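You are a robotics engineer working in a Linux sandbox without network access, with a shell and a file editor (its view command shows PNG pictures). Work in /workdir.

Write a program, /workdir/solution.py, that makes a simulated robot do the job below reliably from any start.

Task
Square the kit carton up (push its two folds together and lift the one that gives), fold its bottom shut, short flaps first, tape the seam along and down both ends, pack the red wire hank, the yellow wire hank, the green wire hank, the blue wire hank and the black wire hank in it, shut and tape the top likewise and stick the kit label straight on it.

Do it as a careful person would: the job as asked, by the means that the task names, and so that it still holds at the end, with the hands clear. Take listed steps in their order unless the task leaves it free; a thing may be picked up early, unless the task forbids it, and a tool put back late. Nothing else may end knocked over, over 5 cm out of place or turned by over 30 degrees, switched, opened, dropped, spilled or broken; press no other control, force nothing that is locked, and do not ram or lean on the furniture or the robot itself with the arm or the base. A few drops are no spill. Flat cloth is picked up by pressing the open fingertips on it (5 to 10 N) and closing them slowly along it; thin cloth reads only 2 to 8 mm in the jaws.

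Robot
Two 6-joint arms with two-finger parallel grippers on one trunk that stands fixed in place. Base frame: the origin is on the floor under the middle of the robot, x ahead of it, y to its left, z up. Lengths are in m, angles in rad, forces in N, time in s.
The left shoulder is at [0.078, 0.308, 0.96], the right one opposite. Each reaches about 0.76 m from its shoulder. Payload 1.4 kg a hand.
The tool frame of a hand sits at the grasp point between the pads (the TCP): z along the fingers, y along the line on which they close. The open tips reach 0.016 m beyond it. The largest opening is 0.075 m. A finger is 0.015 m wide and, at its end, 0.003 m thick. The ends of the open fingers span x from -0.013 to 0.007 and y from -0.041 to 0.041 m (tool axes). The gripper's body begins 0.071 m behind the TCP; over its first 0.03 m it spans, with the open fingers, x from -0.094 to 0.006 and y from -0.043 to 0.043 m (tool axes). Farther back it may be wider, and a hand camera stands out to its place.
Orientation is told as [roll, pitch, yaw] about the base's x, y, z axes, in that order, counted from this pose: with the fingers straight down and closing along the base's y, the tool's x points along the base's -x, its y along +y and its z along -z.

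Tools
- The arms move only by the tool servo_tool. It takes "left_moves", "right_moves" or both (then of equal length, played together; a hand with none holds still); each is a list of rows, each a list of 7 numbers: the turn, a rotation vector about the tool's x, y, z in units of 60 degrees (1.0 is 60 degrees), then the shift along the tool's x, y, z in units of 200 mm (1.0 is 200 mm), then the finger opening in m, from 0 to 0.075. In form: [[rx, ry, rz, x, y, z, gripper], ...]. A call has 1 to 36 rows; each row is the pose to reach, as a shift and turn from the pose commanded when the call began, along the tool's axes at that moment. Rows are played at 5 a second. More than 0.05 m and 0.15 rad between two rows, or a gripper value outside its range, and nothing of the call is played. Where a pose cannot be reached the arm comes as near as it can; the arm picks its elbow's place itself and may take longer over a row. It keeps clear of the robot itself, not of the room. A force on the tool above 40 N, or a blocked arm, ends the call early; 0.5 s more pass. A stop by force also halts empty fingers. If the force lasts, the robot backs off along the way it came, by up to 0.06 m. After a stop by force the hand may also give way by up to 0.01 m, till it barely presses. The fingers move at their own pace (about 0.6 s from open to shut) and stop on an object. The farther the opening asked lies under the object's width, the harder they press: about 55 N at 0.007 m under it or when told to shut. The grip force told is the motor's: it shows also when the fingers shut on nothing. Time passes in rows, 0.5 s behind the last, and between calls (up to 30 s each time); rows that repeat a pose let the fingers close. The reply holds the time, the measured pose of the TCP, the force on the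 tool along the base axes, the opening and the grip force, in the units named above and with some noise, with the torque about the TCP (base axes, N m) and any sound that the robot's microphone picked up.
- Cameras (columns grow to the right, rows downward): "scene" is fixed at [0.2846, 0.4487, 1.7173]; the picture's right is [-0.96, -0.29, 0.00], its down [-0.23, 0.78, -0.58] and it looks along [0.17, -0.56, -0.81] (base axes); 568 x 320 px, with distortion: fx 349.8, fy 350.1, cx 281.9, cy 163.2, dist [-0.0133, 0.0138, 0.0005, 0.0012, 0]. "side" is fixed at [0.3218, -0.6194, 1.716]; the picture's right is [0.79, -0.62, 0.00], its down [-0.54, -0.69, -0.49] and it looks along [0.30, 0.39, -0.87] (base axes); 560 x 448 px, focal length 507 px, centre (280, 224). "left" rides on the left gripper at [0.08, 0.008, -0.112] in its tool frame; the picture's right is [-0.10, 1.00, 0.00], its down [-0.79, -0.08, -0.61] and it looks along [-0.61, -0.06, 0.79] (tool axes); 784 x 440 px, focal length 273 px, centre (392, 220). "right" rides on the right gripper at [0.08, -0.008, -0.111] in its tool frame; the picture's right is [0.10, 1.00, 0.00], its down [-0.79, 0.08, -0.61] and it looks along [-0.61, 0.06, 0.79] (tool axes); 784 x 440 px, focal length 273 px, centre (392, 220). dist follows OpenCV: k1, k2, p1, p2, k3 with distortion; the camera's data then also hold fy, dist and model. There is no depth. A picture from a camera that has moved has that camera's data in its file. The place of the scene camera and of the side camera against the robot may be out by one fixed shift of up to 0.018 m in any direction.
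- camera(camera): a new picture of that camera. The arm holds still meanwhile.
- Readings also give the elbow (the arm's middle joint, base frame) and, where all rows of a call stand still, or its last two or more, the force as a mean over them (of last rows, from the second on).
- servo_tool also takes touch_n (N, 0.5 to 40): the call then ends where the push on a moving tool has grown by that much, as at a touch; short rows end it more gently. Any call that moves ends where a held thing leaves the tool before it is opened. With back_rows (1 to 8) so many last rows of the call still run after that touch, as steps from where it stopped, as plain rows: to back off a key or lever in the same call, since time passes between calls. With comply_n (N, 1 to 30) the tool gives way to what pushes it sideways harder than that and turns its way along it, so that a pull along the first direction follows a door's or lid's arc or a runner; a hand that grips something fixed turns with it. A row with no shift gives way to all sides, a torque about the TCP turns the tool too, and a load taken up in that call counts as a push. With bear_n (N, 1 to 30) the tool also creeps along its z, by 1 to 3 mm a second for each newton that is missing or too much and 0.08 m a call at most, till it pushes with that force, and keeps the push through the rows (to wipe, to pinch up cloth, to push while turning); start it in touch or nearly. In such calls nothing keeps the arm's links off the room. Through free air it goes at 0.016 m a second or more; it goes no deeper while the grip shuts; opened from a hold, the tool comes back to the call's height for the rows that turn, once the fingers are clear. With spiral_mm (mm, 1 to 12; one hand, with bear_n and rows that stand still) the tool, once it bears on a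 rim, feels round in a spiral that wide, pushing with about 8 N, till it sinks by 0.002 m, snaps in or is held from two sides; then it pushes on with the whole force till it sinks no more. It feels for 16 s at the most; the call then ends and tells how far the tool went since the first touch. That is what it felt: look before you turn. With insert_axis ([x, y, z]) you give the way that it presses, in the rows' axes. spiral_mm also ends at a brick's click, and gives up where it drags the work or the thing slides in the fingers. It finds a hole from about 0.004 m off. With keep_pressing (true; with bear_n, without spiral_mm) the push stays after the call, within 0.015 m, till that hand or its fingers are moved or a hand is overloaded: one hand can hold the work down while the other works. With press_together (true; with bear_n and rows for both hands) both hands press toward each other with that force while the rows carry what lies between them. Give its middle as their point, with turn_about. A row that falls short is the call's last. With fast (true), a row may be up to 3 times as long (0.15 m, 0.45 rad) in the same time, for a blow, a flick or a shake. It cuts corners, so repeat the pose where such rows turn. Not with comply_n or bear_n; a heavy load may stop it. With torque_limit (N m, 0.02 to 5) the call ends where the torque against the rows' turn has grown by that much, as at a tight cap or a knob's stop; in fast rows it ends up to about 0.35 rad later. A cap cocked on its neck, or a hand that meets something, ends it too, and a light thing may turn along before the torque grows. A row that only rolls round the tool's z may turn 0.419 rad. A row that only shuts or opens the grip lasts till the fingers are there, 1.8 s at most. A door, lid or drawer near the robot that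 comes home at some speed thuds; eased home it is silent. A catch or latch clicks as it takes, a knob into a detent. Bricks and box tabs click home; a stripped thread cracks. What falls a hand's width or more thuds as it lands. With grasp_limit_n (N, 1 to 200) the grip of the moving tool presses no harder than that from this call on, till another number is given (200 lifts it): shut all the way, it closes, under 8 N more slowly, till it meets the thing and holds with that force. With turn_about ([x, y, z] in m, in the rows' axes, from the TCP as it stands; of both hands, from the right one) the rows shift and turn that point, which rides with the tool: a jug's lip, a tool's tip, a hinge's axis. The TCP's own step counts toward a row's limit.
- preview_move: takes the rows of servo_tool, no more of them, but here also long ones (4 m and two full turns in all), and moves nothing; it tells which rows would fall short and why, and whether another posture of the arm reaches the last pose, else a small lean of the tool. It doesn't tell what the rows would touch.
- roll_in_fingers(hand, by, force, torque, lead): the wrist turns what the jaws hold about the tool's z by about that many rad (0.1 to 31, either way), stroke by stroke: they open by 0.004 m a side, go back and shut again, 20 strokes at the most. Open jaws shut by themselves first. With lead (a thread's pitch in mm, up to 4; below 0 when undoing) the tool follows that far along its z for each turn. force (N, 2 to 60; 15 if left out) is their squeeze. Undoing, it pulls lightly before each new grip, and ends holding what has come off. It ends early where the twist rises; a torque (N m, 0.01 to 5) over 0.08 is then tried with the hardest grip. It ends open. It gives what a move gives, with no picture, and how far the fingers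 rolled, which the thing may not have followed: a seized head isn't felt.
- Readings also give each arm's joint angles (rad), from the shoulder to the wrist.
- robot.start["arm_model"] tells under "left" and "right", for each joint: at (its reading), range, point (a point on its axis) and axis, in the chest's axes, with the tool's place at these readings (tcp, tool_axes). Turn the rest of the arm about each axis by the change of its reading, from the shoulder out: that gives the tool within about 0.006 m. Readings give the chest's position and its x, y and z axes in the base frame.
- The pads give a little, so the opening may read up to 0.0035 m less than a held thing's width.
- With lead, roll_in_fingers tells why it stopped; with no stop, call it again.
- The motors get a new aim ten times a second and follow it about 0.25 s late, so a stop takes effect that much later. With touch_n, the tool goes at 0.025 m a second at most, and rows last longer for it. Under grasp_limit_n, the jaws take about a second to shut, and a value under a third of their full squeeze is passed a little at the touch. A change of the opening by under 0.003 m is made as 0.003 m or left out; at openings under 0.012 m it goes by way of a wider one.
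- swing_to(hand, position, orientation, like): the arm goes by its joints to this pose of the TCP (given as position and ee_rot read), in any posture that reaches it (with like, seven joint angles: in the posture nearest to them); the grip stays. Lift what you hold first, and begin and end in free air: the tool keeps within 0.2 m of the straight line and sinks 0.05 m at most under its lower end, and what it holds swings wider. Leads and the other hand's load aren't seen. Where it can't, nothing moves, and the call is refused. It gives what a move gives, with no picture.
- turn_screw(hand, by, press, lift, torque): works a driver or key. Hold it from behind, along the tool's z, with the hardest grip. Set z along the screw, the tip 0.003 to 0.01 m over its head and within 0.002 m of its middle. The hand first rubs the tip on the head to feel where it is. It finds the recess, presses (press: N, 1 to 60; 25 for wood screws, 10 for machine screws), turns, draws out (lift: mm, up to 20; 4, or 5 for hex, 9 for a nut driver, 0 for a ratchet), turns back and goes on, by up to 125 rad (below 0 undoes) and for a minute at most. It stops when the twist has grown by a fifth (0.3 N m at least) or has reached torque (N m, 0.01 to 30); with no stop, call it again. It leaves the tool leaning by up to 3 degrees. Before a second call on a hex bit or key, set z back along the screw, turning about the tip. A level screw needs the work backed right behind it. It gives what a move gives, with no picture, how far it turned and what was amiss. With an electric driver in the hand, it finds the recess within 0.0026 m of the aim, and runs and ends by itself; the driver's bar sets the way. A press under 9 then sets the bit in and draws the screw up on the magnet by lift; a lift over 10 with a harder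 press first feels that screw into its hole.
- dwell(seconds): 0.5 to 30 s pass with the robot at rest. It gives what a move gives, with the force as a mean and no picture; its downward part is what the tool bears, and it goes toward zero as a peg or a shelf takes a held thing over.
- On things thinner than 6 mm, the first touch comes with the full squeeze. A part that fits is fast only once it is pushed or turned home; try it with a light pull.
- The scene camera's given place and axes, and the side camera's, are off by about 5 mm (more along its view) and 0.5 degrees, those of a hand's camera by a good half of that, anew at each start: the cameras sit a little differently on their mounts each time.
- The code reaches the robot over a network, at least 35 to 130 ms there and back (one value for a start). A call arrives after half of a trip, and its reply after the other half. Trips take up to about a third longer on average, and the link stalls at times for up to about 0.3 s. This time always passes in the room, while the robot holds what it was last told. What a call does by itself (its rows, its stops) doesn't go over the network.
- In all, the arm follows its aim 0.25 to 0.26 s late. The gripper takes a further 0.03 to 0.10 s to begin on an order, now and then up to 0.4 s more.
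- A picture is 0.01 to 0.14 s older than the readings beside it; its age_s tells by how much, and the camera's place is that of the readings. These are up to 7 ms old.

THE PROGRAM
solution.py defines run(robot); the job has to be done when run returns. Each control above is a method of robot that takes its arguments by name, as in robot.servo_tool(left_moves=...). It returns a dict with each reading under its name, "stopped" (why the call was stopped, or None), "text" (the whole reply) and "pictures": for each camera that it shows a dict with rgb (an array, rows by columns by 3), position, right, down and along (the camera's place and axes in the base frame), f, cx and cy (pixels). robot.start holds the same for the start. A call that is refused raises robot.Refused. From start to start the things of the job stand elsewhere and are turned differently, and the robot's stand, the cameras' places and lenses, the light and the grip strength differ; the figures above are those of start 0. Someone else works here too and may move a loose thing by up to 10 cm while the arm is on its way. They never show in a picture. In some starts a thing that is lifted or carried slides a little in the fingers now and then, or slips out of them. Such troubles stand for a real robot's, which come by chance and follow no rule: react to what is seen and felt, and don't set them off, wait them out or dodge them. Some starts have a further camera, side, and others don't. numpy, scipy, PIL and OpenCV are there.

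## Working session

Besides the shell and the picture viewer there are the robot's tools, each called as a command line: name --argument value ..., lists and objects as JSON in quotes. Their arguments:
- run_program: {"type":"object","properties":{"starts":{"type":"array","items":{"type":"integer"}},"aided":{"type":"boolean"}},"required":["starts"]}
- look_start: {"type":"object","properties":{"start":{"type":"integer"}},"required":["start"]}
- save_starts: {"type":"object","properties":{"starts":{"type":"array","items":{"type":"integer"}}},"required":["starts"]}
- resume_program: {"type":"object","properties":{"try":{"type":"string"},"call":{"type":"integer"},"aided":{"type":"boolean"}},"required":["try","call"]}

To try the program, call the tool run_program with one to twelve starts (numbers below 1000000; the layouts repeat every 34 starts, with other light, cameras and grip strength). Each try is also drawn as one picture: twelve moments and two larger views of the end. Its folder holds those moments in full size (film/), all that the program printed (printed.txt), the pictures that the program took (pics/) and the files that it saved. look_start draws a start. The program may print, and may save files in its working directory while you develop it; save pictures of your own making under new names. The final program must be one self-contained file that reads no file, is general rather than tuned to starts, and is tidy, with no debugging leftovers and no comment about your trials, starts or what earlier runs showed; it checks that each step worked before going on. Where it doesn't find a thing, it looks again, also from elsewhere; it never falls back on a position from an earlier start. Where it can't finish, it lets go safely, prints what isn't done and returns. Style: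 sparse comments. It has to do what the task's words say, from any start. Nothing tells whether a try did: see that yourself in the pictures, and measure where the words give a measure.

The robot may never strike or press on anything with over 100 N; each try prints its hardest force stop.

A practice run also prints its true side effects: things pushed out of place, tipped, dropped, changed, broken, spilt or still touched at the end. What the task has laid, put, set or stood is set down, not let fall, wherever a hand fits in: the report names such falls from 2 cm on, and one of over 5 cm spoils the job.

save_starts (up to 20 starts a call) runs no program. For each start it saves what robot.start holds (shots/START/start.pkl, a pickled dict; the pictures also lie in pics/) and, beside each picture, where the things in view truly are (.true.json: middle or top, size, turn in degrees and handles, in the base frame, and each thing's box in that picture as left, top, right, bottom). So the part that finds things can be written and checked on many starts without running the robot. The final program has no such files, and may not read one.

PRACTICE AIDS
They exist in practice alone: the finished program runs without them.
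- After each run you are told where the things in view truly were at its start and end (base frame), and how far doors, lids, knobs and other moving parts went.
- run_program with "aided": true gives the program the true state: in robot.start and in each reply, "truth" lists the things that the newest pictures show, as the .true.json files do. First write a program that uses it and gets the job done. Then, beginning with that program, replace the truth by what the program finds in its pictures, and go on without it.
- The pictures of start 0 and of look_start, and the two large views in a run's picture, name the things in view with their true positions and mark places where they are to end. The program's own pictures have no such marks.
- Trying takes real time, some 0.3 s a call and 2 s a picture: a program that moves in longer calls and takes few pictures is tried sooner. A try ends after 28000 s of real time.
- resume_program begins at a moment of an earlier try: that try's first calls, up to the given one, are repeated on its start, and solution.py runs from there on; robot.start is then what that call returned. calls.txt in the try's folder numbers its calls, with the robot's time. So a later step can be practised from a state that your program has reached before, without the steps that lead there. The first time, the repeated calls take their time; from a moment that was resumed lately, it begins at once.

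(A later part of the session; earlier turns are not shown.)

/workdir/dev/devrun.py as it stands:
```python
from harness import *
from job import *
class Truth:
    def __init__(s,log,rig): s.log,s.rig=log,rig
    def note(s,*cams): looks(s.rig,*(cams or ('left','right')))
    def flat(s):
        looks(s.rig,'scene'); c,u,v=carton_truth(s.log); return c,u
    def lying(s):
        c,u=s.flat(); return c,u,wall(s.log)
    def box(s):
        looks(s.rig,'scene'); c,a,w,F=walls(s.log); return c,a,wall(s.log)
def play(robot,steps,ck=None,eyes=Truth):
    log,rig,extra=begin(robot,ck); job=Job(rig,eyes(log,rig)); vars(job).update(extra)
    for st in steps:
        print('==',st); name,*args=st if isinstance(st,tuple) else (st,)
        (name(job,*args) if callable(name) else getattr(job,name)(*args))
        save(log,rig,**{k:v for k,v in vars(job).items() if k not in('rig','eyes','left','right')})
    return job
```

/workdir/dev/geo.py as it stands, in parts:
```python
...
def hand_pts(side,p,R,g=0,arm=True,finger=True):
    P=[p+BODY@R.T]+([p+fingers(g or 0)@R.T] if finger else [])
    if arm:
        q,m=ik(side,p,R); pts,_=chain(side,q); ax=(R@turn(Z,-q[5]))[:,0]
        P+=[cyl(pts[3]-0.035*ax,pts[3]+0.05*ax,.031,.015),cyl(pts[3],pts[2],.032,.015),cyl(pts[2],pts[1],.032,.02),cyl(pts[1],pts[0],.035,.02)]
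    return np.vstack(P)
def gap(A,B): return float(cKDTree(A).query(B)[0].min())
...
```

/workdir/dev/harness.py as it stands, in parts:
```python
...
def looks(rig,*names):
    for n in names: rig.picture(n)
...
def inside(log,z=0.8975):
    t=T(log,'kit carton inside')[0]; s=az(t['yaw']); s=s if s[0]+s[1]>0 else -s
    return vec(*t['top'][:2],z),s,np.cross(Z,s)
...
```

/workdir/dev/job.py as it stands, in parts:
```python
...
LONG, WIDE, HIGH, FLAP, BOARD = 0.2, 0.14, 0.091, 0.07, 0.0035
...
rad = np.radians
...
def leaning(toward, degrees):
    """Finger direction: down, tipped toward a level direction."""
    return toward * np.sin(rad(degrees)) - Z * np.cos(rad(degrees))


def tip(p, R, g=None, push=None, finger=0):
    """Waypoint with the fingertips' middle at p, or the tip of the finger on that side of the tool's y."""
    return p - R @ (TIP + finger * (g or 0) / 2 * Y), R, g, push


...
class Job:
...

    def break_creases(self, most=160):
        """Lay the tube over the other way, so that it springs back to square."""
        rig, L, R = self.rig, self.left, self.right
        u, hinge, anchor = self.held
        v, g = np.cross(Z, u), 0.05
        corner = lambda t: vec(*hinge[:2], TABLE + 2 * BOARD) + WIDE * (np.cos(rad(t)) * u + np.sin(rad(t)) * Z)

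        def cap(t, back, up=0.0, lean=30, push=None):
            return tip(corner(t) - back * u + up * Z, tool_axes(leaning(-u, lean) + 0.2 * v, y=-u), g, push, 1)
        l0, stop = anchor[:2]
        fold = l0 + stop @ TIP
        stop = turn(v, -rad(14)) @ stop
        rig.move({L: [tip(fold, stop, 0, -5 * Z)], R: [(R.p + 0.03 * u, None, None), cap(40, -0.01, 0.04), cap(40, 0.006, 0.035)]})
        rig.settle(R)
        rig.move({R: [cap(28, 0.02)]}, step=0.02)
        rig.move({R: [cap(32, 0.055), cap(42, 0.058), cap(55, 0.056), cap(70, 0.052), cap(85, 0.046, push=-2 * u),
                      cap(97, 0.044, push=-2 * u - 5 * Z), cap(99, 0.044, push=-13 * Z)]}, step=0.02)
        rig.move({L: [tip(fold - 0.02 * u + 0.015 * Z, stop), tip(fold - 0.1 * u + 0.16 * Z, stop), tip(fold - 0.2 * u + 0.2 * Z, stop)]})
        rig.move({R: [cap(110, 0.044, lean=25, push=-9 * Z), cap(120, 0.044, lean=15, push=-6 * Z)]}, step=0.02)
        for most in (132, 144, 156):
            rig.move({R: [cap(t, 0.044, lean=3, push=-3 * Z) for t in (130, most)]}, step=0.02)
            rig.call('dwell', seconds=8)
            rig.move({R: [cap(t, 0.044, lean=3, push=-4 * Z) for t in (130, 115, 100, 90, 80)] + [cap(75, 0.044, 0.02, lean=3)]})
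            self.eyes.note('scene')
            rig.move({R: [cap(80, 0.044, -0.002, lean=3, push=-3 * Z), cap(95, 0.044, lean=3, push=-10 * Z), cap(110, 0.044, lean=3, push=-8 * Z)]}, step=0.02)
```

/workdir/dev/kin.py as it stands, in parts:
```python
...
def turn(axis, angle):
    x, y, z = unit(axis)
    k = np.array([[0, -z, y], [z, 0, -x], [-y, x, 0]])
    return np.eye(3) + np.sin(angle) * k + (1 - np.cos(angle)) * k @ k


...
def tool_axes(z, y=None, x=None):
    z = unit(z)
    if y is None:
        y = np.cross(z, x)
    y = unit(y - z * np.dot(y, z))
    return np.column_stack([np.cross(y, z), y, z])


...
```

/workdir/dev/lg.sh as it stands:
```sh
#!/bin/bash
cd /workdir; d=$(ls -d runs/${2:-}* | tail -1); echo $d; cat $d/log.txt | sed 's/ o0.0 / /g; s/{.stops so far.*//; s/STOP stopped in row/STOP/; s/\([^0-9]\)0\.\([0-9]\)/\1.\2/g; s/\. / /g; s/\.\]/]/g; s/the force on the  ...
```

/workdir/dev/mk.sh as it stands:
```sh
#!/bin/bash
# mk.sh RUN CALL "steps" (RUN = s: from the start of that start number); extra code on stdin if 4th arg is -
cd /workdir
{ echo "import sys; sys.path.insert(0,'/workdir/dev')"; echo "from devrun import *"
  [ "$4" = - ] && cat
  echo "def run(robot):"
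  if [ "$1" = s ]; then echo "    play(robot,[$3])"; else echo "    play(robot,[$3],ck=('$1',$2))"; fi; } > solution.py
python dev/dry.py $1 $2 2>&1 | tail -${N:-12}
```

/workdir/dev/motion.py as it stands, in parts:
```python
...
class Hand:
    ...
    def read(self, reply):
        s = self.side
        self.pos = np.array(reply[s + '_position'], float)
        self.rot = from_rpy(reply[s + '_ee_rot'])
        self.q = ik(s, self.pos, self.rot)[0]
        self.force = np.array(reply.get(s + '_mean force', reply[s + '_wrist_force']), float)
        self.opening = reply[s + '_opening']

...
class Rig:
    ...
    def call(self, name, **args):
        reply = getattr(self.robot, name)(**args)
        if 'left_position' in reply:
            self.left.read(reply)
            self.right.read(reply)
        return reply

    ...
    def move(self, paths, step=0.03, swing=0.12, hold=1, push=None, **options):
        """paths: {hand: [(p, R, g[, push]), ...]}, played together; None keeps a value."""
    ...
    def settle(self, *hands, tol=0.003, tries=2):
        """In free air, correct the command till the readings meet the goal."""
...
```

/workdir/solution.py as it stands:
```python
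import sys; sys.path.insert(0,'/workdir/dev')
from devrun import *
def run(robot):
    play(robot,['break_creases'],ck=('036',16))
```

View /workdir/start0/pics/000_side.png

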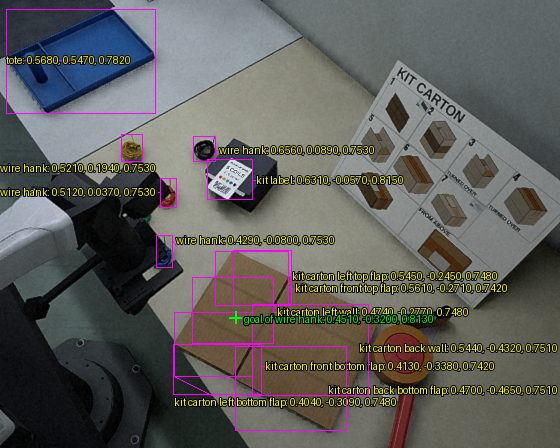

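View /workdir/start0/pics/000_scene.png

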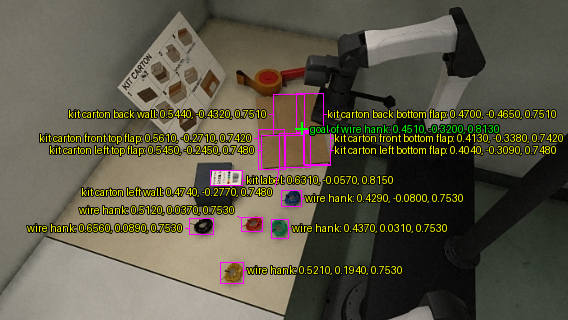

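```bash
cd /workdir; python - <<'E'
import re
s=open('dev/job.py').read()
i=s.index("        for most in (132")
s=s[:i]+'''        rig.move({R: [cap(t, 0.044, lean=3, push=-3 * Z) for t in (130, 138)]}, step=0.02)
        rig.call('dwell', seconds=8)
        rig.move({R: [cap(t, 0.044, lean=3, push=-3 * Z) for t in (130, 115, 100, 93)] + [cap(90, 0.044, 0.05, lean=3)]}, step=0.02)

    def stand_up(self, spot=vec(0.44, -0.16, 0)):
        """Take the lying tube by its upper near flap and set it down on its other end."""
        rig, R = self.rig, self.right
        c, u, wall = self.eyes.lying()
        v = np.cross(Z, u)
        level = tool_axes(v * np.cos(rad(25)) - u * np.sin(rad(25)), x=u)
        pitch = lambda a: turn(u, -rad(a)) @ level
        grip = c + (0.02 + WIDE * np.cos(rad(wall))) * u - 0.1 * v + 0.147 * Z
        back = -pitch(30)[:, 2]
        rig.move({R: [(R.p + 0.04 * Z, None, None), (grip + 0.05 * back + 0.08 * Z, pitch(60), 0.05), (grip + 0.05 * back, pitch(30), 0.05)]})
        rig.settle(R)
        rig.move({R: [(grip, None, None)]})
        rig.move({R: [(None, None, 0)]}, hold=4)
        top = spot + vec(-0.07, -0.02, 0.955)
        self.eyes.note('scene')
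        hang = turn(Z, -np.arctan2(v[1], v[0])) @ pitch(90)
        rig.move({R: [(grip + 0.06 * Z, pitch(45), 0), (top + 0.05 * Z, hang, 0), (top + 0.01 * Z, hang, 0)]})
        self.eyes.note('scene')
        rig.move({R: [(top, hang, 0)]}, step=0.005)
        rig.move({R: [(None, None, 0.04)]}, hold=3)
        rig.move({R: [(top + 0.06 * Z, hang, 0.04)]})
        self.eyes.note('scene')
'''
s=s.replace("def break_creases(self, most=160)","def break_creases(self)")
open('dev/job.py','w').write(s)
E
grep -n "pitch\|Rf" runs/023*/solution.py 2>/dev/null | head; ls runs/023*| head -30; dev/mk.sh 036 16 "'break_creases','stand_up'"
```

```text
7:    Rf=tool_axes(v*np.cos(rad(25))-u*np.sin(rad(25)),x=u)
8:    R0=turn(u,rad(-30))@Rf; p0=c+0.02*u-0.1*v+0.147*Z
9:    R1=turn(u,rad(-90))@Rf; R2=turn(Z,rad(-95))@R1
10:    path=[(p0-0.04*R0[:,2]-0.008*Z,R0,0.05),(p0,R0,0.05),(p0+0.13*Z,turn(u,rad(-60))@Rf,0),(p0+0.12*Z-0.0*v,R1,0),(vec(0.46,-0.19,1.0),R2,0),(vec(0.46,-0.19,0.955),R2,0)]
c118_right.jpg
c118_right.pkl
c119_scene.jpg
c119_scene.pkl
c124_right.jpg
c124_right.pkl
c127_scene.jpg
c127_scene.pkl
c128_right.jpg
c128_right.pkl
c131_scene.jpg
c131_scene.pkl
c132_right.jpg
c132_right.pkl
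calls.txt
ck124.pkl
ck132.pkl
film
film.png
log.txt
pics
printed.txt
replies.pkl
solution.py
0 line 98 gap 0.307 {'l': 0.56, 'r': -0.13}
1 line 100 gap 0.302 {'r': 0.08}
7 line 118 gap 0.337 {'r': 0.04}
dry run ok
```

```bash
cd /workdir; cat runs/023*/solution.py; sed -n 1,60p runs/023*/log.txt | cut -c1-200 | head -30
```

```text
import sys; sys.path.insert(0,'/workdir/dev')
from harness import *
def run(robot):
    log,rig,_=begin(robot,('021',113)); R=rig.right; L=rig.left
    c=vec(0.512,-0.095,0.74); a=rad(-85); u=vec(np.cos(a),np.sin(a),0); v=np.cross(Z,u)
    rig.move({L:[(L.p-0.03*v+0.03*Z,None,None),(L.p-0.05*v-0.1*u+0.15*Z,None,None),(vec(0.33,0.25,0.98),tool_axes(vec(0.3,-0.5,-1),y=Y),None)]})
    Rf=tool_axes(v*np.cos(rad(25))-u*np.sin(rad(25)),x=u)
    R0=turn(u,rad(-30))@Rf; p0=c+0.02*u-0.1*v+0.147*Z
    R1=turn(u,rad(-90))@Rf; R2=turn(Z,rad(-95))@R1
    path=[(p0-0.04*R0[:,2]-0.008*Z,R0,0.05),(p0,R0,0.05),(p0+0.13*Z,turn(u,rad(-60))@Rf,0),(p0+0.12*Z-0.0*v,R1,0),(vec(0.46,-0.19,1.0),R2,0),(vec(0.46,-0.19,0.955),R2,0)]
    print(margins('right',path))
    rig.move({R:[(R.p+0.1*Z-0.05*v,None,0.05),(p0-0.04*v+0.05*u+0.08*Z,turn(u,-0.3)@R0,0.05),path[0]]}); rig.settle(R)
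    looks(rig,'right','scene')
    rig.move({R:path[1:2]},step=0.015); rig.settle(R)
    looks(rig,'right')
    save(log,rig)
    rig.go(R,g=0,hold=3)
    rig.move({R:path[2:4]})
    looks(rig,'scene','right'); st(log)
    rig.move({R:path[4:5]})
    rig.move({R:path[5:]},step=0.01)
    looks(rig,'scene','right'); st(log)
    save(log,rig)
#114 t193.9  L[0.33 0.251 0.975][-0.46 -0.29 0.01] F[-7. -2. -3.] o0.0 e[0 1 -5][0 0 0] {'stops so far': 2}
      C[0.512, -0.095, 0.742] yaw-85.0 tilt0 KTF=-1 RW=81
0.22/0.19 0.34/0.21 0.83/0.29 0.15/0.41 0.52/0.4 0.7/0.4
#115 t199.2  R[0.378 -0.14 0.894][-1.05 -0.24 2.04] F[0. -1. 4.] o0.0499 e[-7 3 -3][0 2 1] {'stops so far': 2}
      C[0.516, -0.094, 0.742] yaw-85.0 tilt0 KTF=-1 LW=81 RW=81
#116 t200.2  R[0.385 -0.141 0.902][-1.1 -0.21 2.04] F[-0. -1. 6.] o0.0499 e[1 2 4][0 -1 0] {'stops so far': 2}
#117 t201.2  R[0.385 -0.142 0.898][-1.1 -0.21 2.05] F[-1. 1. 6.] o0.0499 e[0 1 1][0 -1 0] {'stops so far': 2}
#118 cam right (1.6s)
#119 cam scene (1.4s)
#120 t203.0  R[0.413 -0.123 0.886][-1.09 -0.21 2.05] F[-5. -4. 6.] o0.0499 e[-2 1 -1][0 0 0] {'stops so far': 2}
#121 t204.0  R[0.416 -0.123 0.89 ][-1.11 -0.21 2.04] F[-0. -0. -8.] o0.0499 e[2 0 3][0 -1 0] {'stops so far': 2}
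#122 t205.1  R[0.415 -0.121 0.889][-1.1 -0.21 2.05] F[1. -2. -7.] o0.0499 e[1 2 2][0 -1 0] {'stops so far': 2}
#123 t206.1  R[0.415 -0.124 0.887][-1.09 -0.21 2.04] F[-0. 1. -8.] o0.0499 e[1 0 0][0 0 0] {'stops so far': 2}
#124 cam right (1.3s)
CHECKPOINT 124
#125 t208.1  R[0.428 -0.119 0.918][-1.19 -0.2 2.06] F[-1. 0. -2.] o0.0028 e[14 5 31][2 -5 0] {'stops so far': 2}
      C[0.521, -0.081, 0.746] yaw-89.0 tilt3 FBF=1 KBF=-22 KTF=-1 LW=75 RW=75
#126 t211.1  R[0.423 -0.123 0.996][0.01 -0.44 1.67] F[-12. -3. -7.] o0.0025 e[9 0 -11][0 0 1] {'stops so far': 2}
      C[0.287, -0.106, 0.869] yaw-85.0 tilt82 FBF=1 KBF=-9 KTF=-1 LW=74 RW=74
#127 cam scene (1.4s)
#128 cam right (1.8s)
   inside {'name': 'kit carton inside', 'top': [0.351, -0.096, 0.919], 'size': [0.188, 0.128], 'yaw': -85.0}
#129 t215.2  R[0.465 -0.189 0.99 ][0. -0.41 0.03] F[-12. -3. -6.] o0.0025 e[5 1 -10][0 2 2] {'stops so far': 2}
      C[0.481, -0.054, 0.867] yaw-179.0 tilt84 FBF=1 KBF=-6 KTF=-1 LW=76 RW=76
#130 t217.0  R[0.473 -0.191 0.966][0.01 -0.48 0. ] F[3. 1. 10.] o0.0025 e[13 -1 11][1 -3 0] {'stops so far': 2}
      C[0.481, -0.047, 0.861] yaw180.0 tilt90 FBF=1 KBF=-1 KTF=-0 LW=85 RW=85
#131 cam scene (1.2s)
#132 cam right (1.2s)
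   inside {'name': 'kit carton inside', 'top': [0.483, -0.119, 0.9], 'size': [0.188, 0.128], 'yaw': 180.0}
CHECKPOINT 132
```

```bash
cd /workdir; sed -i 's/top = spot + vec(-0.07, -0.02, 0.955)/top = spot + vec(0.07, -0.02, 0.96)/; s/spot=vec(0.44, -0.16, 0)/spot=vec(0.43, -0.14, 0)/' dev/job.py; dev/mk.sh 036 16 "'break_creases','stand_up'"
```

```text
0 line 98 gap 0.307 {'l': 0.56, 'r': -0.13}
1 line 100 gap 0.302 {'r': 0.08}
7 line 118 gap 0.337 {'r': 0.04}
10 line 125 gap 0.259 {'r': -0.29}
13 line 129 gap 0.26 {'r': -0.3}
dry run ok
```

resume_program --try "runs/036_start20" --call 16 --aided true

```text
start 20: the program ran to its end; ended at 69 s after 22 calls; force stops 0; side effects: none; picture: runs/043_start20/film.png
truly, at the start (base frame, m): kit carton middle [0.497, -0.132, 0.742], turned -83.0 degrees; wire hank middle [0.654, -0.028, 0.753], turned -131.0 degrees; kit carton inside top [0.458, -0.137, 0.813], turned -83.0 degrees; wire hank middle [0.385, 0.316, 0.753], turned -86.0 degrees; wire hank middle [0.45, 0.219, 0.753], turned 1.0 degrees; wire hank middle [0.305, -0.012, 0.753], turned -104.0 degrees; wire hank middle [0.444, 0.095, 0.753], turned 32.0 degrees; kit label middle [0.598, 0.134, 0.815], turned -96.0 degrees; kit carton left bottom flap middle [0.416, -0.112, 0.748], turned to 0.0 degrees (shut 90.0, open 0.0); kit carton front bottom flap middle [0.416, -0.142, 0.742], turned to 0.0 degrees (shut 90.0, open 0.0); kit carton back bottom flap middle [0.434, -0.281, 0.751], turned to 0.0 degrees (shut 90.0, open 0.0); kit carton left wall middle [0.493, -0.102, 0.748], turned to 2.0 degrees (shut 90.0, open 0.0); kit carton right bottom flap middle [0.442, -0.31, 0.744], turned to -0.0 degrees (shut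 90.0, open 0.0); kit carton back wall middle [0.515, -0.27, 0.751], turned to 178.0 degrees (shut 90.0, open 0.0); kit carton right wall middle [0.518, -0.3, 0.744], turned to 2.0 degrees (shut 90.0, open 0.0); kit carton left top flap middle [0.57, -0.092, 0.748], turned to 0.0 degrees (shut 90.0, open 0.0)
truly, at the end (base frame, m): kit carton middle [0.359, -0.145, 0.856], turned -92.0 degrees; wire hank middle [0.654, -0.028, 0.753], turned -131.0 degrees; kit carton inside top [0.431, -0.147, 0.896], turned -92.0 degrees; wire hank middle [0.385, 0.316, 0.753], turned -86.0 degrees; wire hank middle [0.45, 0.219, 0.753], turned 1.0 degrees; wire hank middle [0.305, -0.012, 0.753], turned -104.0 degrees; wire hank middle [0.444, 0.095, 0.753], turned 32.0 degrees; kit label middle [0.598, 0.134, 0.815], turned -96.0 degrees; kit carton back bottom flap middle [0.506, -0.15, 0.938], turned to -4.3 degrees (shut 90.0, open 0.0); kit carton right bottom flap middle [0.428, -0.249, 0.934], turned to -0.0 degrees (shut 90.0, open 0.0); kit carton left bottom flap middle [0.434, -0.046, 0.934], turned to 0.0 degrees (shut 90.0, open 0.0); kit carton back wall middle [0.503, -0.15, 0.856], turned to 90.4 degrees (shut 90.0, open 0.0); kit carton front bottom flap middle [0.359, -0.145, 0.938], turned to 0.3 degrees (shut 90.0, open 0.0); kit carton right wall middle [0.428, -0.249, 0.856], turned to 89.6 degrees (shut 90.0, open 0.0); kit carton left wall middle [0.434, -0.046, 0.856], turned to 89.6 degrees (shut 90.0, open 0.0); kit carton back top flap middle [0.503, -0.15, 0.775], turned to -0.1 degrees (shut 90.0, open 0.0)
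truly, parts that move: kit carton left bottom flap turns from 90 (shut) to 0 (open) degrees: 0 at the start, 0 to 0 on the way, 0 at the end; kit carton front bottom flap turns from 90 (shut) to 0 (open) degrees: 0 at the start, 0 to 0.3 on the way, 0.3 at the end; kit carton back bottom flap turns from 90 (shut) to 0 (open) degrees: 0 at the start, -19.3 to 0 on the way, -4.3 at the end; kit carton left wall turns from 90 (shut) to 0 (open) degrees: 2 at the start, 2 to 97.2 on the way, 89.6 at the end; kit carton right bottom flap turns from 90 (shut) to 0 (open) degrees: -0 at the start, -0 to -0 on the way, -0 at the end; kit carton back wall turns from 90 (shut) to 0 (open) degrees: 178 at the start, 45 to 178 on the way, 90.4 at the end; kit carton right wall turns from 90 (shut) to 0 (open) degrees: 2 at the start, 2 to 135 on the way, 89.6 at the end; kit carton left top flap turns from 90 (shut) to 0 (open) degrees: 0 at the start, 0 to 0 on the way, 0 at the end
```

```bash
cd /workdir; dev/lg.sh; python dev/sheet.py 043 2 0.7
```

```text
runs/043_start20
== break_creases
#17 t26.7  L[.478 -.047 .761][-.65 -.14 .27] F[8 -2 4] e[1 3 2][0 1 1] R[.527 -.381 .873][.51 -.25 .13] F[15 -8 1] o.0502 e[3 3 0][0 0 0]
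      C[.498, -.15, .742] yaw-82.0 tilt0 LW=27 RW=27
#18 t27.5 swing_to R[.524 -.383 .869][.51 -.23 .12] F[8 -3 -0] o.0502
#19 t28.5  R[.523 -.383 .867][.51 -.23 .12] F[16 -5 0] o.0502 e[-2 2 -6][0 1 0]
#20 t29.6  R[.524 -.383 .869][.51 -.24 .12] F[9 -4 -3] o.0502 e[-1 1 -4][0 0 0]
#21 t31.0  R[.519 -.386 .806][.52 -.21 .13] F[-6 3 1] o.0502 e[-6 1 -7][0 1 0]
      C[.498, -.149, .742] yaw-82.0 tilt0 LW=24 RW=24
#22 t34.7  R[.504 -.225 .887][.49 -.23 .13] F[6 -2 12] o.0508 e[0 -6 1][-1 0 0]
      C[.501, -.15, .743] yaw-80.0 tilt1 LW=97 RW=97
#23 t37.7  L[.454 .146 .958][-.67 -.16 .26] F[-0 -0 -4] e[1 -2 0][-1 -1 0]
      C[.501, -.15, .742] yaw-80.0 tilt0 RW=97
#24 t39.3  R[.494 -.164 .87 ][.27 -.19 .13] F[2 1 0] o.0502 e[-3 6 -7][1 1 0]
      C[.501, -.149, .742] yaw-80.0 tilt0 RW=126
#25 t40.8  R[.488 -.14 .86 ][.06 -.18 .12] F[-4 -4 12] o.0499 e[-3 -6 5][1 1 0]
      C[.501, -.148, .742] yaw-80.0 tilt0 RW=135
#26 t49.4 dwell L[.454 .147 .96 ][-.68 -.16 .26] F[0 -1 -4] R[.488 -.139 .86 ][.06 -.19 .12] F[-3 -5 11] o.0499
      C[.502, -.148, .742] yaw-80.0 tilt0 RW=135
#27 t52.2  R[.504 -.235 .95 ][.07 -.2 .12] F[-14 -0 -5] o.0502 e[0 2 -1][1 0 0]
      C[.503, -.161, .742] yaw-79.0 tilt0 LW=92 RW=92
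CHECKPOINT 27
== stand_up
#28 cam scene (1.2s)
#29 t58.0  R[.373 -.224 .908][-1.08 -.22 2.14] F[0 1 6] o.0502 e[-1 0 -2][0 1 0]
#30 t59.3  R[.409 -.196 .889][-1.09 -.21 2.14] F[-6 -4 3] o.0502 e[1 0 2][0 0 0]
#31 t61.1  R[.428 -.192 .918][-1.2 -.16 2.17] F[-1 -2 3] o.0028 e[20 4 31][1 -7 0]
      C[.51, -.158, .745] yaw-82.0 tilt4 KBF=-19 LW=89 RW=89
#32 cam scene (1.2s)
#33 t64.7  R[.507 -.16 .97 ][-.03 -.44 1.58] F[-4 -1 2] o.0025 e[7 0 0][0 -2 0]
      C[.366, -.142, .862] yaw-92.0 tilt87 KBF=-2 LW=90 RW=90
#34 cam scene (1.2s)
#35 t66.0  R[.504 -.16 .965][-.02 -.43 1.57] F[17 2 7] o.0025 e[4 0 5][0 -1 0]
      C[.36, -.142, .862] yaw-92.0 tilt90 KBF=-0 LW=90 RW=90
#36 t67.7  R[.501 -.161 .961][-0 -.43 1.56] F[14 2 5] o.0397 e[1 -1 1][0 0 -1]
      C[.359, -.145, .856] yaw-92.0 tilt90 KBF=-4 LW=90 RW=90
#37 t68.9  R[.506 -.16 1.027][-.17 -.48 1.63] F[-5 -0 -6] o.0397 e[6 0 7][1 -2 -1]
#38 cam scene (1.1s)
CHECKPOINT 38
/workdir/runs/043_start20 4
```

```bash
cd /workdir; cat > /tmp/r.py <<'E'
import sys; sys.path.insert(0,'/workdir/dev')
from geo import *
from job import leaning,tip
def P(c,inn,half,a,lean,variant,fwd,r=0.054):
    n=inn*np.cos(rad(a))-Z*np.sin(rad(a))
    z=leaning(inn,lean)+fwd*X
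    R=tool_axes(z,x=-inn) if variant=='out' else tool_axes(z,x=-X) if variant=='y' else tool_axes(z,x=X)
    p=c-half*inn+r*(Z*np.cos(rad(a))+inn*np.sin(rad(a)))-0.006*n
    return tip(p,R,0)[:3]
for variant,leans,fwd in(('out',(40,40),0),('out',(40,40),.2),('y',(25,20),0),('y',(25,20),.25),('y',(30,30),.25),('y2',(25,20),.25)):
  for half,most in((0.1,125),(0.07,92)):
    print(variant,leans,fwd,half)
    for y in(-0.08,-0.14,-0.2):
        o=''
        for x in(0.38,0.42,0.46,0.5):
            c=vec(x,y,0.9); ms={'left':9,'right':9}; gp=9
            for a in(0,45,90,most):
                ps={s:P(c,-SIDES[s]*Y,half,a,np.interp(a,(0,90),leans),variant,fwd) for s in SIDES}
                for s in SIDES: ms[s]=min(ms[s],ik(s,*ps[s][:2])[1])
                if a>=90: gp=min(gp,gap(*[hand_pts(s,*ps[s],finger=False) for s in SIDES]))
            o+=f" | {ms['left']:5.2f} {ms['right']:5.2f} g{gp:.3f}"
        print('  ',y,o)
E
python /tmp/r.py
```

```text
out (40, 40) 0 0.1
   -0.08  |  0.71  0.38 g0.064 |  0.62  0.34 g0.064 |  0.40  0.26 g0.064 |  0.14  0.14 g0.064
   -0.14  |  0.68  0.22 g0.064 |  0.45  0.18 g0.064 |  0.21  0.11 g0.064 | -0.04 -0.00 g0.064
   -0.2  |  0.41  0.06 g0.064 |  0.20  0.02 g0.064 | -0.03 -0.05 g0.064 | -0.27 -0.19 g0.064
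out (40, 40) 0 0.07
   -0.08  |  0.74  0.46 g0.004 |  0.56  0.41 g0.004 |  0.31  0.33 g0.004 |  0.05  0.21 g0.004
   -0.14  |  0.55  0.30 g0.004 |  0.33  0.26 g0.004 |  0.09  0.19 g0.004 | -0.15  0.07 g0.004
   -0.2  |  0.26  0.14 g0.004 |  0.05  0.10 g0.004 | -0.17  0.03 g0.004 | -0.40 -0.09 g0.004
out (40, 40) 0.2 0.1
   -0.08  |  0.99  0.62 g0.060 |  0.94  0.61 g0.060 |  0.78  0.59 g0.060 |  0.53  0.58 g0.060
   -0.14  |  0.99  0.36 g0.060 |  0.78  0.37 g0.060 |  0.56  0.39 g0.060 |  0.32  0.40 g0.060
   -0.2  |  0.68  0.08 g0.060 |  0.49  0.13 g0.060 |  0.28  0.17 g0.060 |  0.06  0.20 g0.060
out (40, 40) 0.2 0.07
   -0.08  |  1.01  0.75 g0.000 |  0.91  0.72 g0.000 |  0.68  0.69 g0.000 |  0.43  0.64 g0.000
   -0.14  |  0.84  0.49 g0.000 |  0.64  0.49 g0.000 |  0.43  0.49 g0.000 |  0.20  0.49 g0.000
   -0.2  |  0.52  0.22 g0.000 |  0.33  0.25 g0.000 |  0.13  0.28 g0.000 | -0.08  0.30 g0.000
y (25, 20) 0 0.1
   -0.08  |  0.42  0.32 g0.067 |  0.23  0.24 g0.067 | -0.04  0.12 g0.067 | -0.29 -0.17 g0.067
   -0.14  |  0.21  0.23 g0.067 | -0.03  0.16 g0.067 | -0.27  0.05 g0.067 | -0.52 -0.28 g0.067
   -0.2  | -0.10  0.14 g0.067 | -0.31  0.06 g0.067 | -0.54 -0.07 g0.067 | -0.78 -0.33 g0.067
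y (25, 20) 0 0.07
   -0.08  |  0.34  0.35 g0.007 |  0.11  0.27 g0.007 | -0.14  0.15 g0.007 | -0.40 -0.20 g0.007
   -0.14  |  0.06  0.28 g0.007 | -0.17  0.20 g0.007 | -0.40  0.09 g0.007 | -0.65 -0.25 g0.007
   -0.2  | -0.26  0.19 g0.007 | -0.47  0.12 g0.007 | -0.69 -0.01 g0.007 | -0.92 -0.31 g0.007
y (25, 20) 0.25 0.1
   -0.08  |  0.74  0.64 g0.064 |  0.61  0.60 g0.064 |  0.37  0.55 g0.064 |  0.12  0.46 g0.064
   -0.14  |  0.54  0.55 g0.064 |  0.33  0.52 g0.064 |  0.11  0.47 g0.064 | -0.13  0.39 g0.064
   -0.2  |  0.22  0.44 g0.064 |  0.02  0.42 g0.064 | -0.19  0.37 g0.064 | -0.41  0.28 g0.064
y (25, 20) 0.25 0.07
   -0.08  |  0.69  0.67 g0.003 |  0.48  0.64 g0.003 |  0.24  0.58 g0.003 |  0.00  0.43 g0.003
   -0.14  |  0.38  0.59 g0.003 |  0.18  0.57 g0.003 | -0.04  0.51 g0.003 | -0.26  0.43 g0.003
   -0.2  |  0.04  0.50 g0.003 | -0.15  0.47 g0.003 | -0.35  0.42 g0.003 | -0.56  0.34 g0.003
y (30, 30) 0.25 0.1
   -0.08  |  0.84  0.67 g0.096 |  0.78  0.64 g0.096 |  0.53  0.58 g0.096 |  0.27  0.50 g0.096
   -0.14  |  0.78  0.55 g0.096 |  0.55  0.53 g0.096 |  0.32  0.48 g0.096 |  0.07  0.40 g0.096
   -0.2  |  0.49  0.42 g0.096 |  0.28  0.40 g0.096 |  0.06  0.36 g0.096 | -0.17  0.27 g0.096
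y (30, 30) 0.25 0.07
   -0.08  |  0.85  0.72 g0.036 |  0.67  0.68 g0.036 |  0.43  0.62 g0.036 |  0.18  0.50 g0.036
   -0.14  |  0.64  0.61 g0.036 |  0.42  0.59 g0.036 |  0.20  0.53 g0.036 | -0.04  0.45 g0.036
   -0.2  |  0.33  0.49 g0.036 |  0.13  0.47 g0.036 | -0.08  0.42 g0.036 | -0.31  0.34 g0.036
y2 (25, 20) 0.25 0.1
   -0.08  | -0.28 -0.78 g0.050 | -0.35 -0.81 g0.050 | -0.41 -0.83 g0.050 | -0.45 -0.84 g0.050
   -0.14  | -0.16 -1.04 g0.050 | -0.23 -1.03 g0.050 | -0.29 -1.02 g0.050 | -0.35 -1.02 g0.050
   -0.2  | -0.08 -1.05 g0.050 | -0.14 -1.07 g0.050 | -0.20 -1.08 g0.050 | -0.26 -1.07 g0.050
y2 (25, 20) 0.25 0.07
   -0.08  | -0.22 -0.66 g0.000 | -0.29 -0.70 g0.000 | -0.35 -0.73 g0.000 | -0.40 -0.76 g0.000
   -0.14  | -0.12 -0.91 g0.000 | -0.19 -0.92 g0.000 | -0.25 -0.92 g0.000 | -0.30 -0.93 g0.000
   -0.2  | -0.04 -0.98 g0.000 | -0.10 -1.01 g0.000 | -0.16 -1.04 g0.000 | -0.22 -1.05 g0.000
```

```bash
cd /workdir; cat >> dev/job.py <<'E'

    def finger_on_flap(self, hand, c, across, half, angle, force=0.0, out=0.0, up=0.0, r=0.052):
        inward = -SIDES[hand.side] * across
        along = Z * np.cos(rad(angle)) + inward * np.sin(rad(angle))
        normal = inward * np.cos(rad(angle)) - Z * np.sin(rad(angle))
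        ahead = np.cross(across, Z)
        R = tool_axes(leaning(inward, 32) + 0.25 * ahead, x=-ahead)
        return tip(c - (half + out) * inward + r * along - 0.005 * normal + up * Z, R, 0, force * normal)

    def fold_pair(self, c, across, half, most):
        rig, hands = self.rig, (self.left, self.right)
        on = lambda h, *a, **k: self.finger_on_flap(h, c, across, half, *a, **k)
        rig.move({h: [on(h, 0, out=0.03, up=0.07), on(h, 0, out=0.02)] for h in hands})
        rig.settle(*hands)
        rig.move({h: [on(h, 0), on(h, 15, 3)] + [on(h, a, 4) for a in np.arange(30, most + 1, 15)] for h in hands}, step=0.012)
        return on

    def fold_short(self, most=120, seconds=6):
        rig, hands = self.rig, (self.left, self.right)
        c, across = self.eyes.upright()
        on = self.fold_pair(c, across, LONG / 2, most)
        self.eyes.note('scene')
        rig.call('dwell', seconds=seconds)
        rig.move({h: [on(h, 90), on(h, 70, up=0.04)] for h in hands}, step=0.012)
        self.eyes.note('scene')
E
python - <<'E'
s=open('/workdir/dev/devrun.py').read()
s=s.replace("    def box(s):","""    def upright(s):
        looks(s.rig,'scene'); c,a,w=inside(s.log,0.9); a=a if abs(a[1])>0.7 else w
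        print('   box',c,a); return c,a*np.sign(a[1])
    def box(s):""")
open('/workdir/dev/devrun.py','w').write(s)
E
dev/mk.sh 043 38 "'fold_short'"
```

```text
dry run ok
```

resume_program --try "runs/043_start20" --call 38 --aided true

```text
start 20: the program ran to its end; ended at 89 s after 9 calls; force stops 0; side effects: none; picture: runs/044_start20/film.png
truly, at the start (base frame, m): kit carton middle [0.497, -0.132, 0.742], turned -83.0 degrees; wire hank middle [0.654, -0.028, 0.753], turned -131.0 degrees; kit carton inside top [0.458, -0.137, 0.813], turned -83.0 degrees; wire hank middle [0.385, 0.316, 0.753], turned -86.0 degrees; wire hank middle [0.45, 0.219, 0.753], turned 1.0 degrees; wire hank middle [0.305, -0.012, 0.753], turned -104.0 degrees; wire hank middle [0.444, 0.095, 0.753], turned 32.0 degrees; kit label middle [0.598, 0.134, 0.815], turned -96.0 degrees; kit carton left bottom flap middle [0.416, -0.112, 0.748], turned to 0.0 degrees (shut 90.0, open 0.0); kit carton front bottom flap middle [0.416, -0.142, 0.742], turned to 0.0 degrees (shut 90.0, open 0.0); kit carton back bottom flap middle [0.434, -0.281, 0.751], turned to 0.0 degrees (shut 90.0, open 0.0); kit carton left wall middle [0.493, -0.102, 0.748], turned to 2.0 degrees (shut 90.0, open 0.0); kit carton right bottom flap middle [0.442, -0.31, 0.744], turned to -0.0 degrees (shut 90.0, open 0.0); kit carton back wall middle [0.515, -0.27, 0.751], turned to 178.0 degrees (shut 90.0, open 0.0); kit carton right wall middle [0.518, -0.3, 0.744], turned to 2.0 degrees (shut 90.0, open 0.0); kit carton left top flap middle [0.57, -0.092, 0.748], turned to 0.0 degrees (shut 90.0, open 0.0)
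truly, at the end (base frame, m): kit carton middle [0.362, -0.141, 0.856], turned -92.0 degrees; wire hank middle [0.654, -0.028, 0.753], turned -131.0 degrees; kit carton inside top [0.433, -0.143, 0.896], turned -92.0 degrees; wire hank middle [0.385, 0.316, 0.753], turned -86.0 degrees; wire hank middle [0.45, 0.219, 0.753], turned 1.0 degrees; wire hank middle [0.305, -0.012, 0.753], turned -104.0 degrees; wire hank middle [0.444, 0.095, 0.753], turned 32.0 degrees; kit label middle [0.598, 0.134, 0.815], turned -96.0 degrees; kit carton left bottom flap middle [0.435, -0.077, 0.904], turned to 80.4 degrees (shut 90.0, open 0.0); kit carton right bottom flap middle [0.432, -0.212, 0.909], turned to 72.7 degrees (shut 90.0, open 0.0); kit carton front bottom flap middle [0.362, -0.141, 0.938], turned to 0.3 degrees (shut 90.0, open 0.0); kit carton back bottom flap middle [0.508, -0.148, 0.938], turned to -4.6 degrees (shut 90.0, open 0.0); kit carton left wall middle [0.437, -0.042, 0.856], turned to 89.0 degrees (shut 90.0, open 0.0); kit carton right wall middle [0.43, -0.246, 0.856], turned to 89.0 degrees (shut 90.0, open 0.0); kit carton back wall middle [0.505, -0.147, 0.856], turned to 91.0 degrees (shut 90.0, open 0.0); kit carton left top flap middle [0.437, -0.042, 0.779], turned to -0.0 degrees (shut 90.0, open 0.0)
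truly, parts that move: kit carton left bottom flap turns from 90 (shut) to 0 (open) degrees: 0 at the start, 0 to 135.6 on the way, 80.4 at the end; kit carton front bottom flap turns from 90 (shut) to 0 (open) degrees: 0 at the start, 0 to 0.3 on the way, 0.3 at the end; kit carton back bottom flap turns from 90 (shut) to 0 (open) degrees: 0 at the start, -19.3 to 0 on the way, -4.6 at the end; kit carton left wall turns from 90 (shut) to 0 (open) degrees: 2 at the start, 2 to 97.2 on the way, 89 at the end; kit carton right bottom flap turns from 90 (shut) to 0 (open) degrees: -0 at the start, -0 to 123.3 on the way, 72.7 at the end; kit carton back wall turns from 90 (shut) to 0 (open) degrees: 178 at the start, 45 to 178 on the way, 91 at the end; kit carton right wall turns from 90 (shut) to 0 (open) degrees: 2 at the start, 2 to 135 on the way, 89 at the end; kit carton left top flap turns from 90 (shut) to 0 (open) degrees: 0 at the start, 0 to 0 on the way, -0 at the end
```

```bash
cd /workdir; dev/lg.sh; python dev/sheet.py 044 2 0.9
```

```text
runs/044_start20
== fold_short
#39 cam scene (1.1s)
   box [ .431 -.147  .9  ] [ .035  .999 -0   ]
#40 t73.7  L[.428 -.016 .969][-.59 -.21 .11] F[1 2 5] e[-1 -2 4][-1 0 0] R[.419 -.28 .963][.57 -.2 -.17] F[7 -5 3] e[0 0 -2][0 0 0]
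      C[.359, -.145, .856] yaw-92.0 tilt90 KBF=-4 LW=90 RW=90
#41 t74.6 swing_to L[.428 -.015 .969][-.59 -.21 .11] F[-8 4 -3] o.0
#42 t75.6  L[.429 -.015 .965][-.58 -.21 .1 ] F[-10 6 -3] e[0 0 0][0 0 0]
#43 t80.1  L[.427 -.079 .882][-.54 -.2 .1 ] F[0 -2 8] e[1 7 -9][2 1 1] R[.422 -.212 .888][.55 -.21 -.17] F[-1 2 7] e[0 -5 -3][-1 0 0]
      C[.361, -.142, .856] yaw-92.0 tilt90 LBF=136 LW=89 RBF=122 RW=89
#44 cam scene (1.5s)
#45 t86.8 dwell L[.427 -.08 .881][-.54 -.2 .1 ] F[-0 -2 7] R[.422 -.212 .886][.55 -.21 -.17] F[0 2 7] o.0
      C[.361, -.141, .856] yaw-92.0 tilt90 LBF=135 LW=89 RBF=123 RW=89
#46 t89.3  L[.427 -.086 .974][-.57 -.22 .09] F[0 -3 -5] e[1 0 -1][0 0 0] R[.422 -.209 .973][.56 -.21 -.17] F[-1 1 -5] e[0 -1 -2][-1 0 0]
      C[.362, -.141, .856] yaw-92.0 tilt90 KBF=-5 LBF=80 LW=89 RBF=73 RW=89
#47 cam scene (1.0s)
CHECKPOINT 47
/workdir/runs/044_start20 4
```

```bash
cd /workdir; ls runs/01[4-9]*/ | grep -v "pkl" | tr '\n' ' '; echo; cat runs/017*/solution.py; cat runs/016*/solution.py; ls out
```

```text
runs/014_start20/: c054_scene.jpg c056_right.jpg calls.txt film film.png log.txt pics printed.txt solution.py  runs/015_start20/: c051_scene.jpg c068_scene.jpg c070_right.jpg calls.txt film film.png log.txt pics printed.txt solution.py  runs/016_start20/: c002_right.jpg c004_right.jpg c006_right.jpg c008_right.jpg c011_right.jpg c012_scene.jpg calls.txt film film.png log.txt pics printed.txt solution.py  runs/017_start20/: c020_left.jpg c022_left.jpg c024_left.jpg c026_left.jpg c027_scene.jpg c028_right.jpg calls.txt film film.png log.txt pics printed.txt solution.py  runs/018_start20/: c024_left.jpg c026_left.jpg c028_left.jpg c032_left.jpg c034_left.jpg c036_left.jpg calls.txt film film.png log.txt pics printed.txt solution.py  runs/019_start20/: c052_left.jpg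 c053_scene.jpg c055_left.jpg c057_left.jpg c059_left.jpg c061_left.jpg c062_scene.jpg calls.txt film film.png log.txt pics printed.txt solution.py 
import sys; sys.path.insert(0,'/workdir/dev')
from harness import *
ROLLER=vec(.105,-.062,.028); GRIP=vec(-.095,-.026,.026)
def gun_axes(d,att):
    a=np.radians(att); e1=-np.cos(a)*Z-np.sin(a)*d; e2=np.sin(a)*Z-np.cos(a)*d
    return np.column_stack([e1,e2,np.cross(e1,e2)])
def gun(log):
    t=[t for t in log.truth if 'tape' in t['name']]; print('   ',t); return t
def run(robot):
    log,rig,ex=begin(robot,('016',12)); R=rig.right; L=rig.left; Rt=ex['Rt']
    print('wrench',np.linalg.solve(jacobian('right',R.q).T,(R.command-R.q-R.slack)*STIFFNESS))
    R.weight=(4.5,Rt.T@(vec(-0.005,-0.01,0.026)-GRIP))
    def pose(roller,att=37,d=-X):
        G=gun_axes(d,att); return (roller+G@(GRIP-ROLLER),G@Rt,None)
    rig.go(R,vec(0.36,-0.45,1.0)); rig.settle(R)
    print('wrench',np.linalg.solve(jacobian('right',R.q).T,(R.command-R.q-R.slack)*STIFFNESS))
    s,p,Rv,low=view('left',vec(0.5,-0.2,0.78),100,20,0.24); print(s,low)
    rig.move({R:[pose(vec(0.58,-0.2,0.86))],L:[(p,Rv,None)]}); rig.settle(R)
    print('wrench',np.linalg.solve(jacobian('right',R.q).T,(R.command-R.q-R.slack)*STIFFNESS))
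    rig.move({R:[pose(vec(0.58,-0.2,0.785))]}); rig.settle(R)
    rig.picture('left'); gun(log)
    save(log,rig,Rt=Rt)
    rig.move({R:[pose(vec(0.58,-0.2,0.745))]},step=0.01)
    rig.picture('left'); gun(log)
    rig.move({R:[pose(vec(0.50,-0.2,0.745))]},step=0.01)
    rig.picture('left'); gun(log)
    rig.move({R:[pose(vec(0.43,-0.2,0.745))]},step=0.01)
    rig.picture('left'); gun(log); rig.picture('scene'); rig.picture('right')
    save(log,rig,Rt=Rt)
import sys; sys.path.insert(0,'/workdir/dev')
from harness import *
ROLLER=vec(.105,-.062,.028); GRIP=vec(-.095,-.026,.026)
def gun_axes(d,att):
    a=np.radians(att); e1=-np.cos(a)*Z-np.sin(a)*d; e2=np.sin(a)*Z-np.cos(a)*d
    return np.column_stack([e1,e2,np.cross(e1,e2)])
def gun(log):
    t=T(log,'red tape gun'); print(t); return t
def run(robot):
    log,rig,_=begin(robot); R=rig.right; L=rig.left
    rig.go(R,vec(0.36,-0.5,0.98),tool_axes(vec(0.5,-0.1,-1),y=Y))
    rig.picture('right'); t=gun(log)[0]
    G=turn(Z,np.radians(t['yaw'])); o=vec(*t['centre'][:2],TABLE)+G@vec(0.0345,0.008,0)
    f=np.radians(40); Rt=tool_axes(vec(np.sin(f),0,-np.cos(f)),y=Y)
    p=o+G@GRIP
    rig.go(R,p+0.07*Z,G@Rt); rig.settle(R); rig.picture('right')
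    rig.go(R,p,step=0.015); rig.settle(R); rig.picture('right')
    save(log,rig)
    rig.go(R,g=0,hold=3); rig.picture('right'); gun(log)
    rig.go(R,p+0.1*Z,step=0.015); rig.call('dwell',seconds=1); rig.picture('right'); gun(log)
    rig.picture('scene'); gun(log)
    save(log,rig,Rt=Rt)
a.png
b.png
g.png
o0.png
o1.png
o2.png
```

```bash
cd /workdir; python dev/sheet.py 018 2 1.0 24 28 34 36; cp out/a.png out/b.png; python dev/sheet.py 019 2 1.0 left; cat runs/018*/solution.py | tail -22; cat runs/019*/solution.py | tail -22
```

```text
/workdir/runs/018_start20 4
/workdir/runs/019_start20 6
import sys; sys.path.insert(0,'/workdir/dev')
from gunx import *
def run(robot):
    log,rig,ex=begin(robot,('017',20)); R=rig.right; L=rig.left
    for att,f in ((25,8),(15,15)):
        rig.move({R:[pose(vec(0.56,-0.2,0.79),att)]})
        rig.move({R:[pose(vec(0.56,-0.2,0.758),att)]},step=0.01)
        rig.move({R:[pose(vec(0.56,-0.2,0.758),att)]},push={R:press(-f*Z,att)},hold=8)
        rig.picture('left'); gun(log)
        rig.move({R:[pose(vec(0.47,-0.2,0.758),att)]},push={R:press(-f*Z,att)},step=0.01)
        rig.picture('left'); gun(log)
        rig.move({R:[pose(vec(0.46,-0.2,0.79),att)]},step=0.01)
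        rig.picture('left'); gun(log)
    save(log,rig)
def run(robot):
    log,rig,_=begin(robot,('013',49)); R=rig.right; L=rig.left
    c=vec(0.507,-0.116,0.74); a=rad(-84); u=vec(np.cos(a),np.sin(a),0); v=np.cross(Z,u)
    rig.go(R,R.p-0.002*u,push=-5*Z-0.5*u)
    H=c-0.1*u-0.042*v+0.065*Z
    Rl=tool_axes(v+0.55*u-0.3*Z,x=-u)
    arc=lambda a,r=0.042: H+r*(-v*np.cos(rad(a))+u*np.sin(rad(a)))+0.004*(-u*np.cos(rad(a))-v*np.sin(rad(a)))
    print(ik('left',*tip(arc(-20),Rl)[:2]),ik('left',*tip(arc(130),Rl)[:2]))
    rig.move({L:[(L.p-0.03*u+0.06*Z,None,None),tip(arc(-20)-0.02*u+0.03*Z,Rl),tip(arc(-20),Rl)]}); rig.settle(L)
    looks(rig,'left','scene')
    save(log,rig)
    rig.move({L:[tip(arc(a),Rl) for a in (0,20,40,60,80,90)]},step=0.015)
    looks(rig,'left')
    rig.move({L:[tip(arc(a),Rl) for a in (110,130)]},step=0.015)
    looks(rig,'left')
    rig.move({L:[tip(arc(a),Rl) for a in (100,70)]+[tip(arc(70)-0.07*v,Rl)]},step=0.015)
    looks(rig,'left')
    save(log,rig)
    rig.go(R,R.p+0.03*Z+0.01*u)
    looks(rig,'left','scene')
    rig.call('dwell',seconds=10)
    save(log,rig)
```

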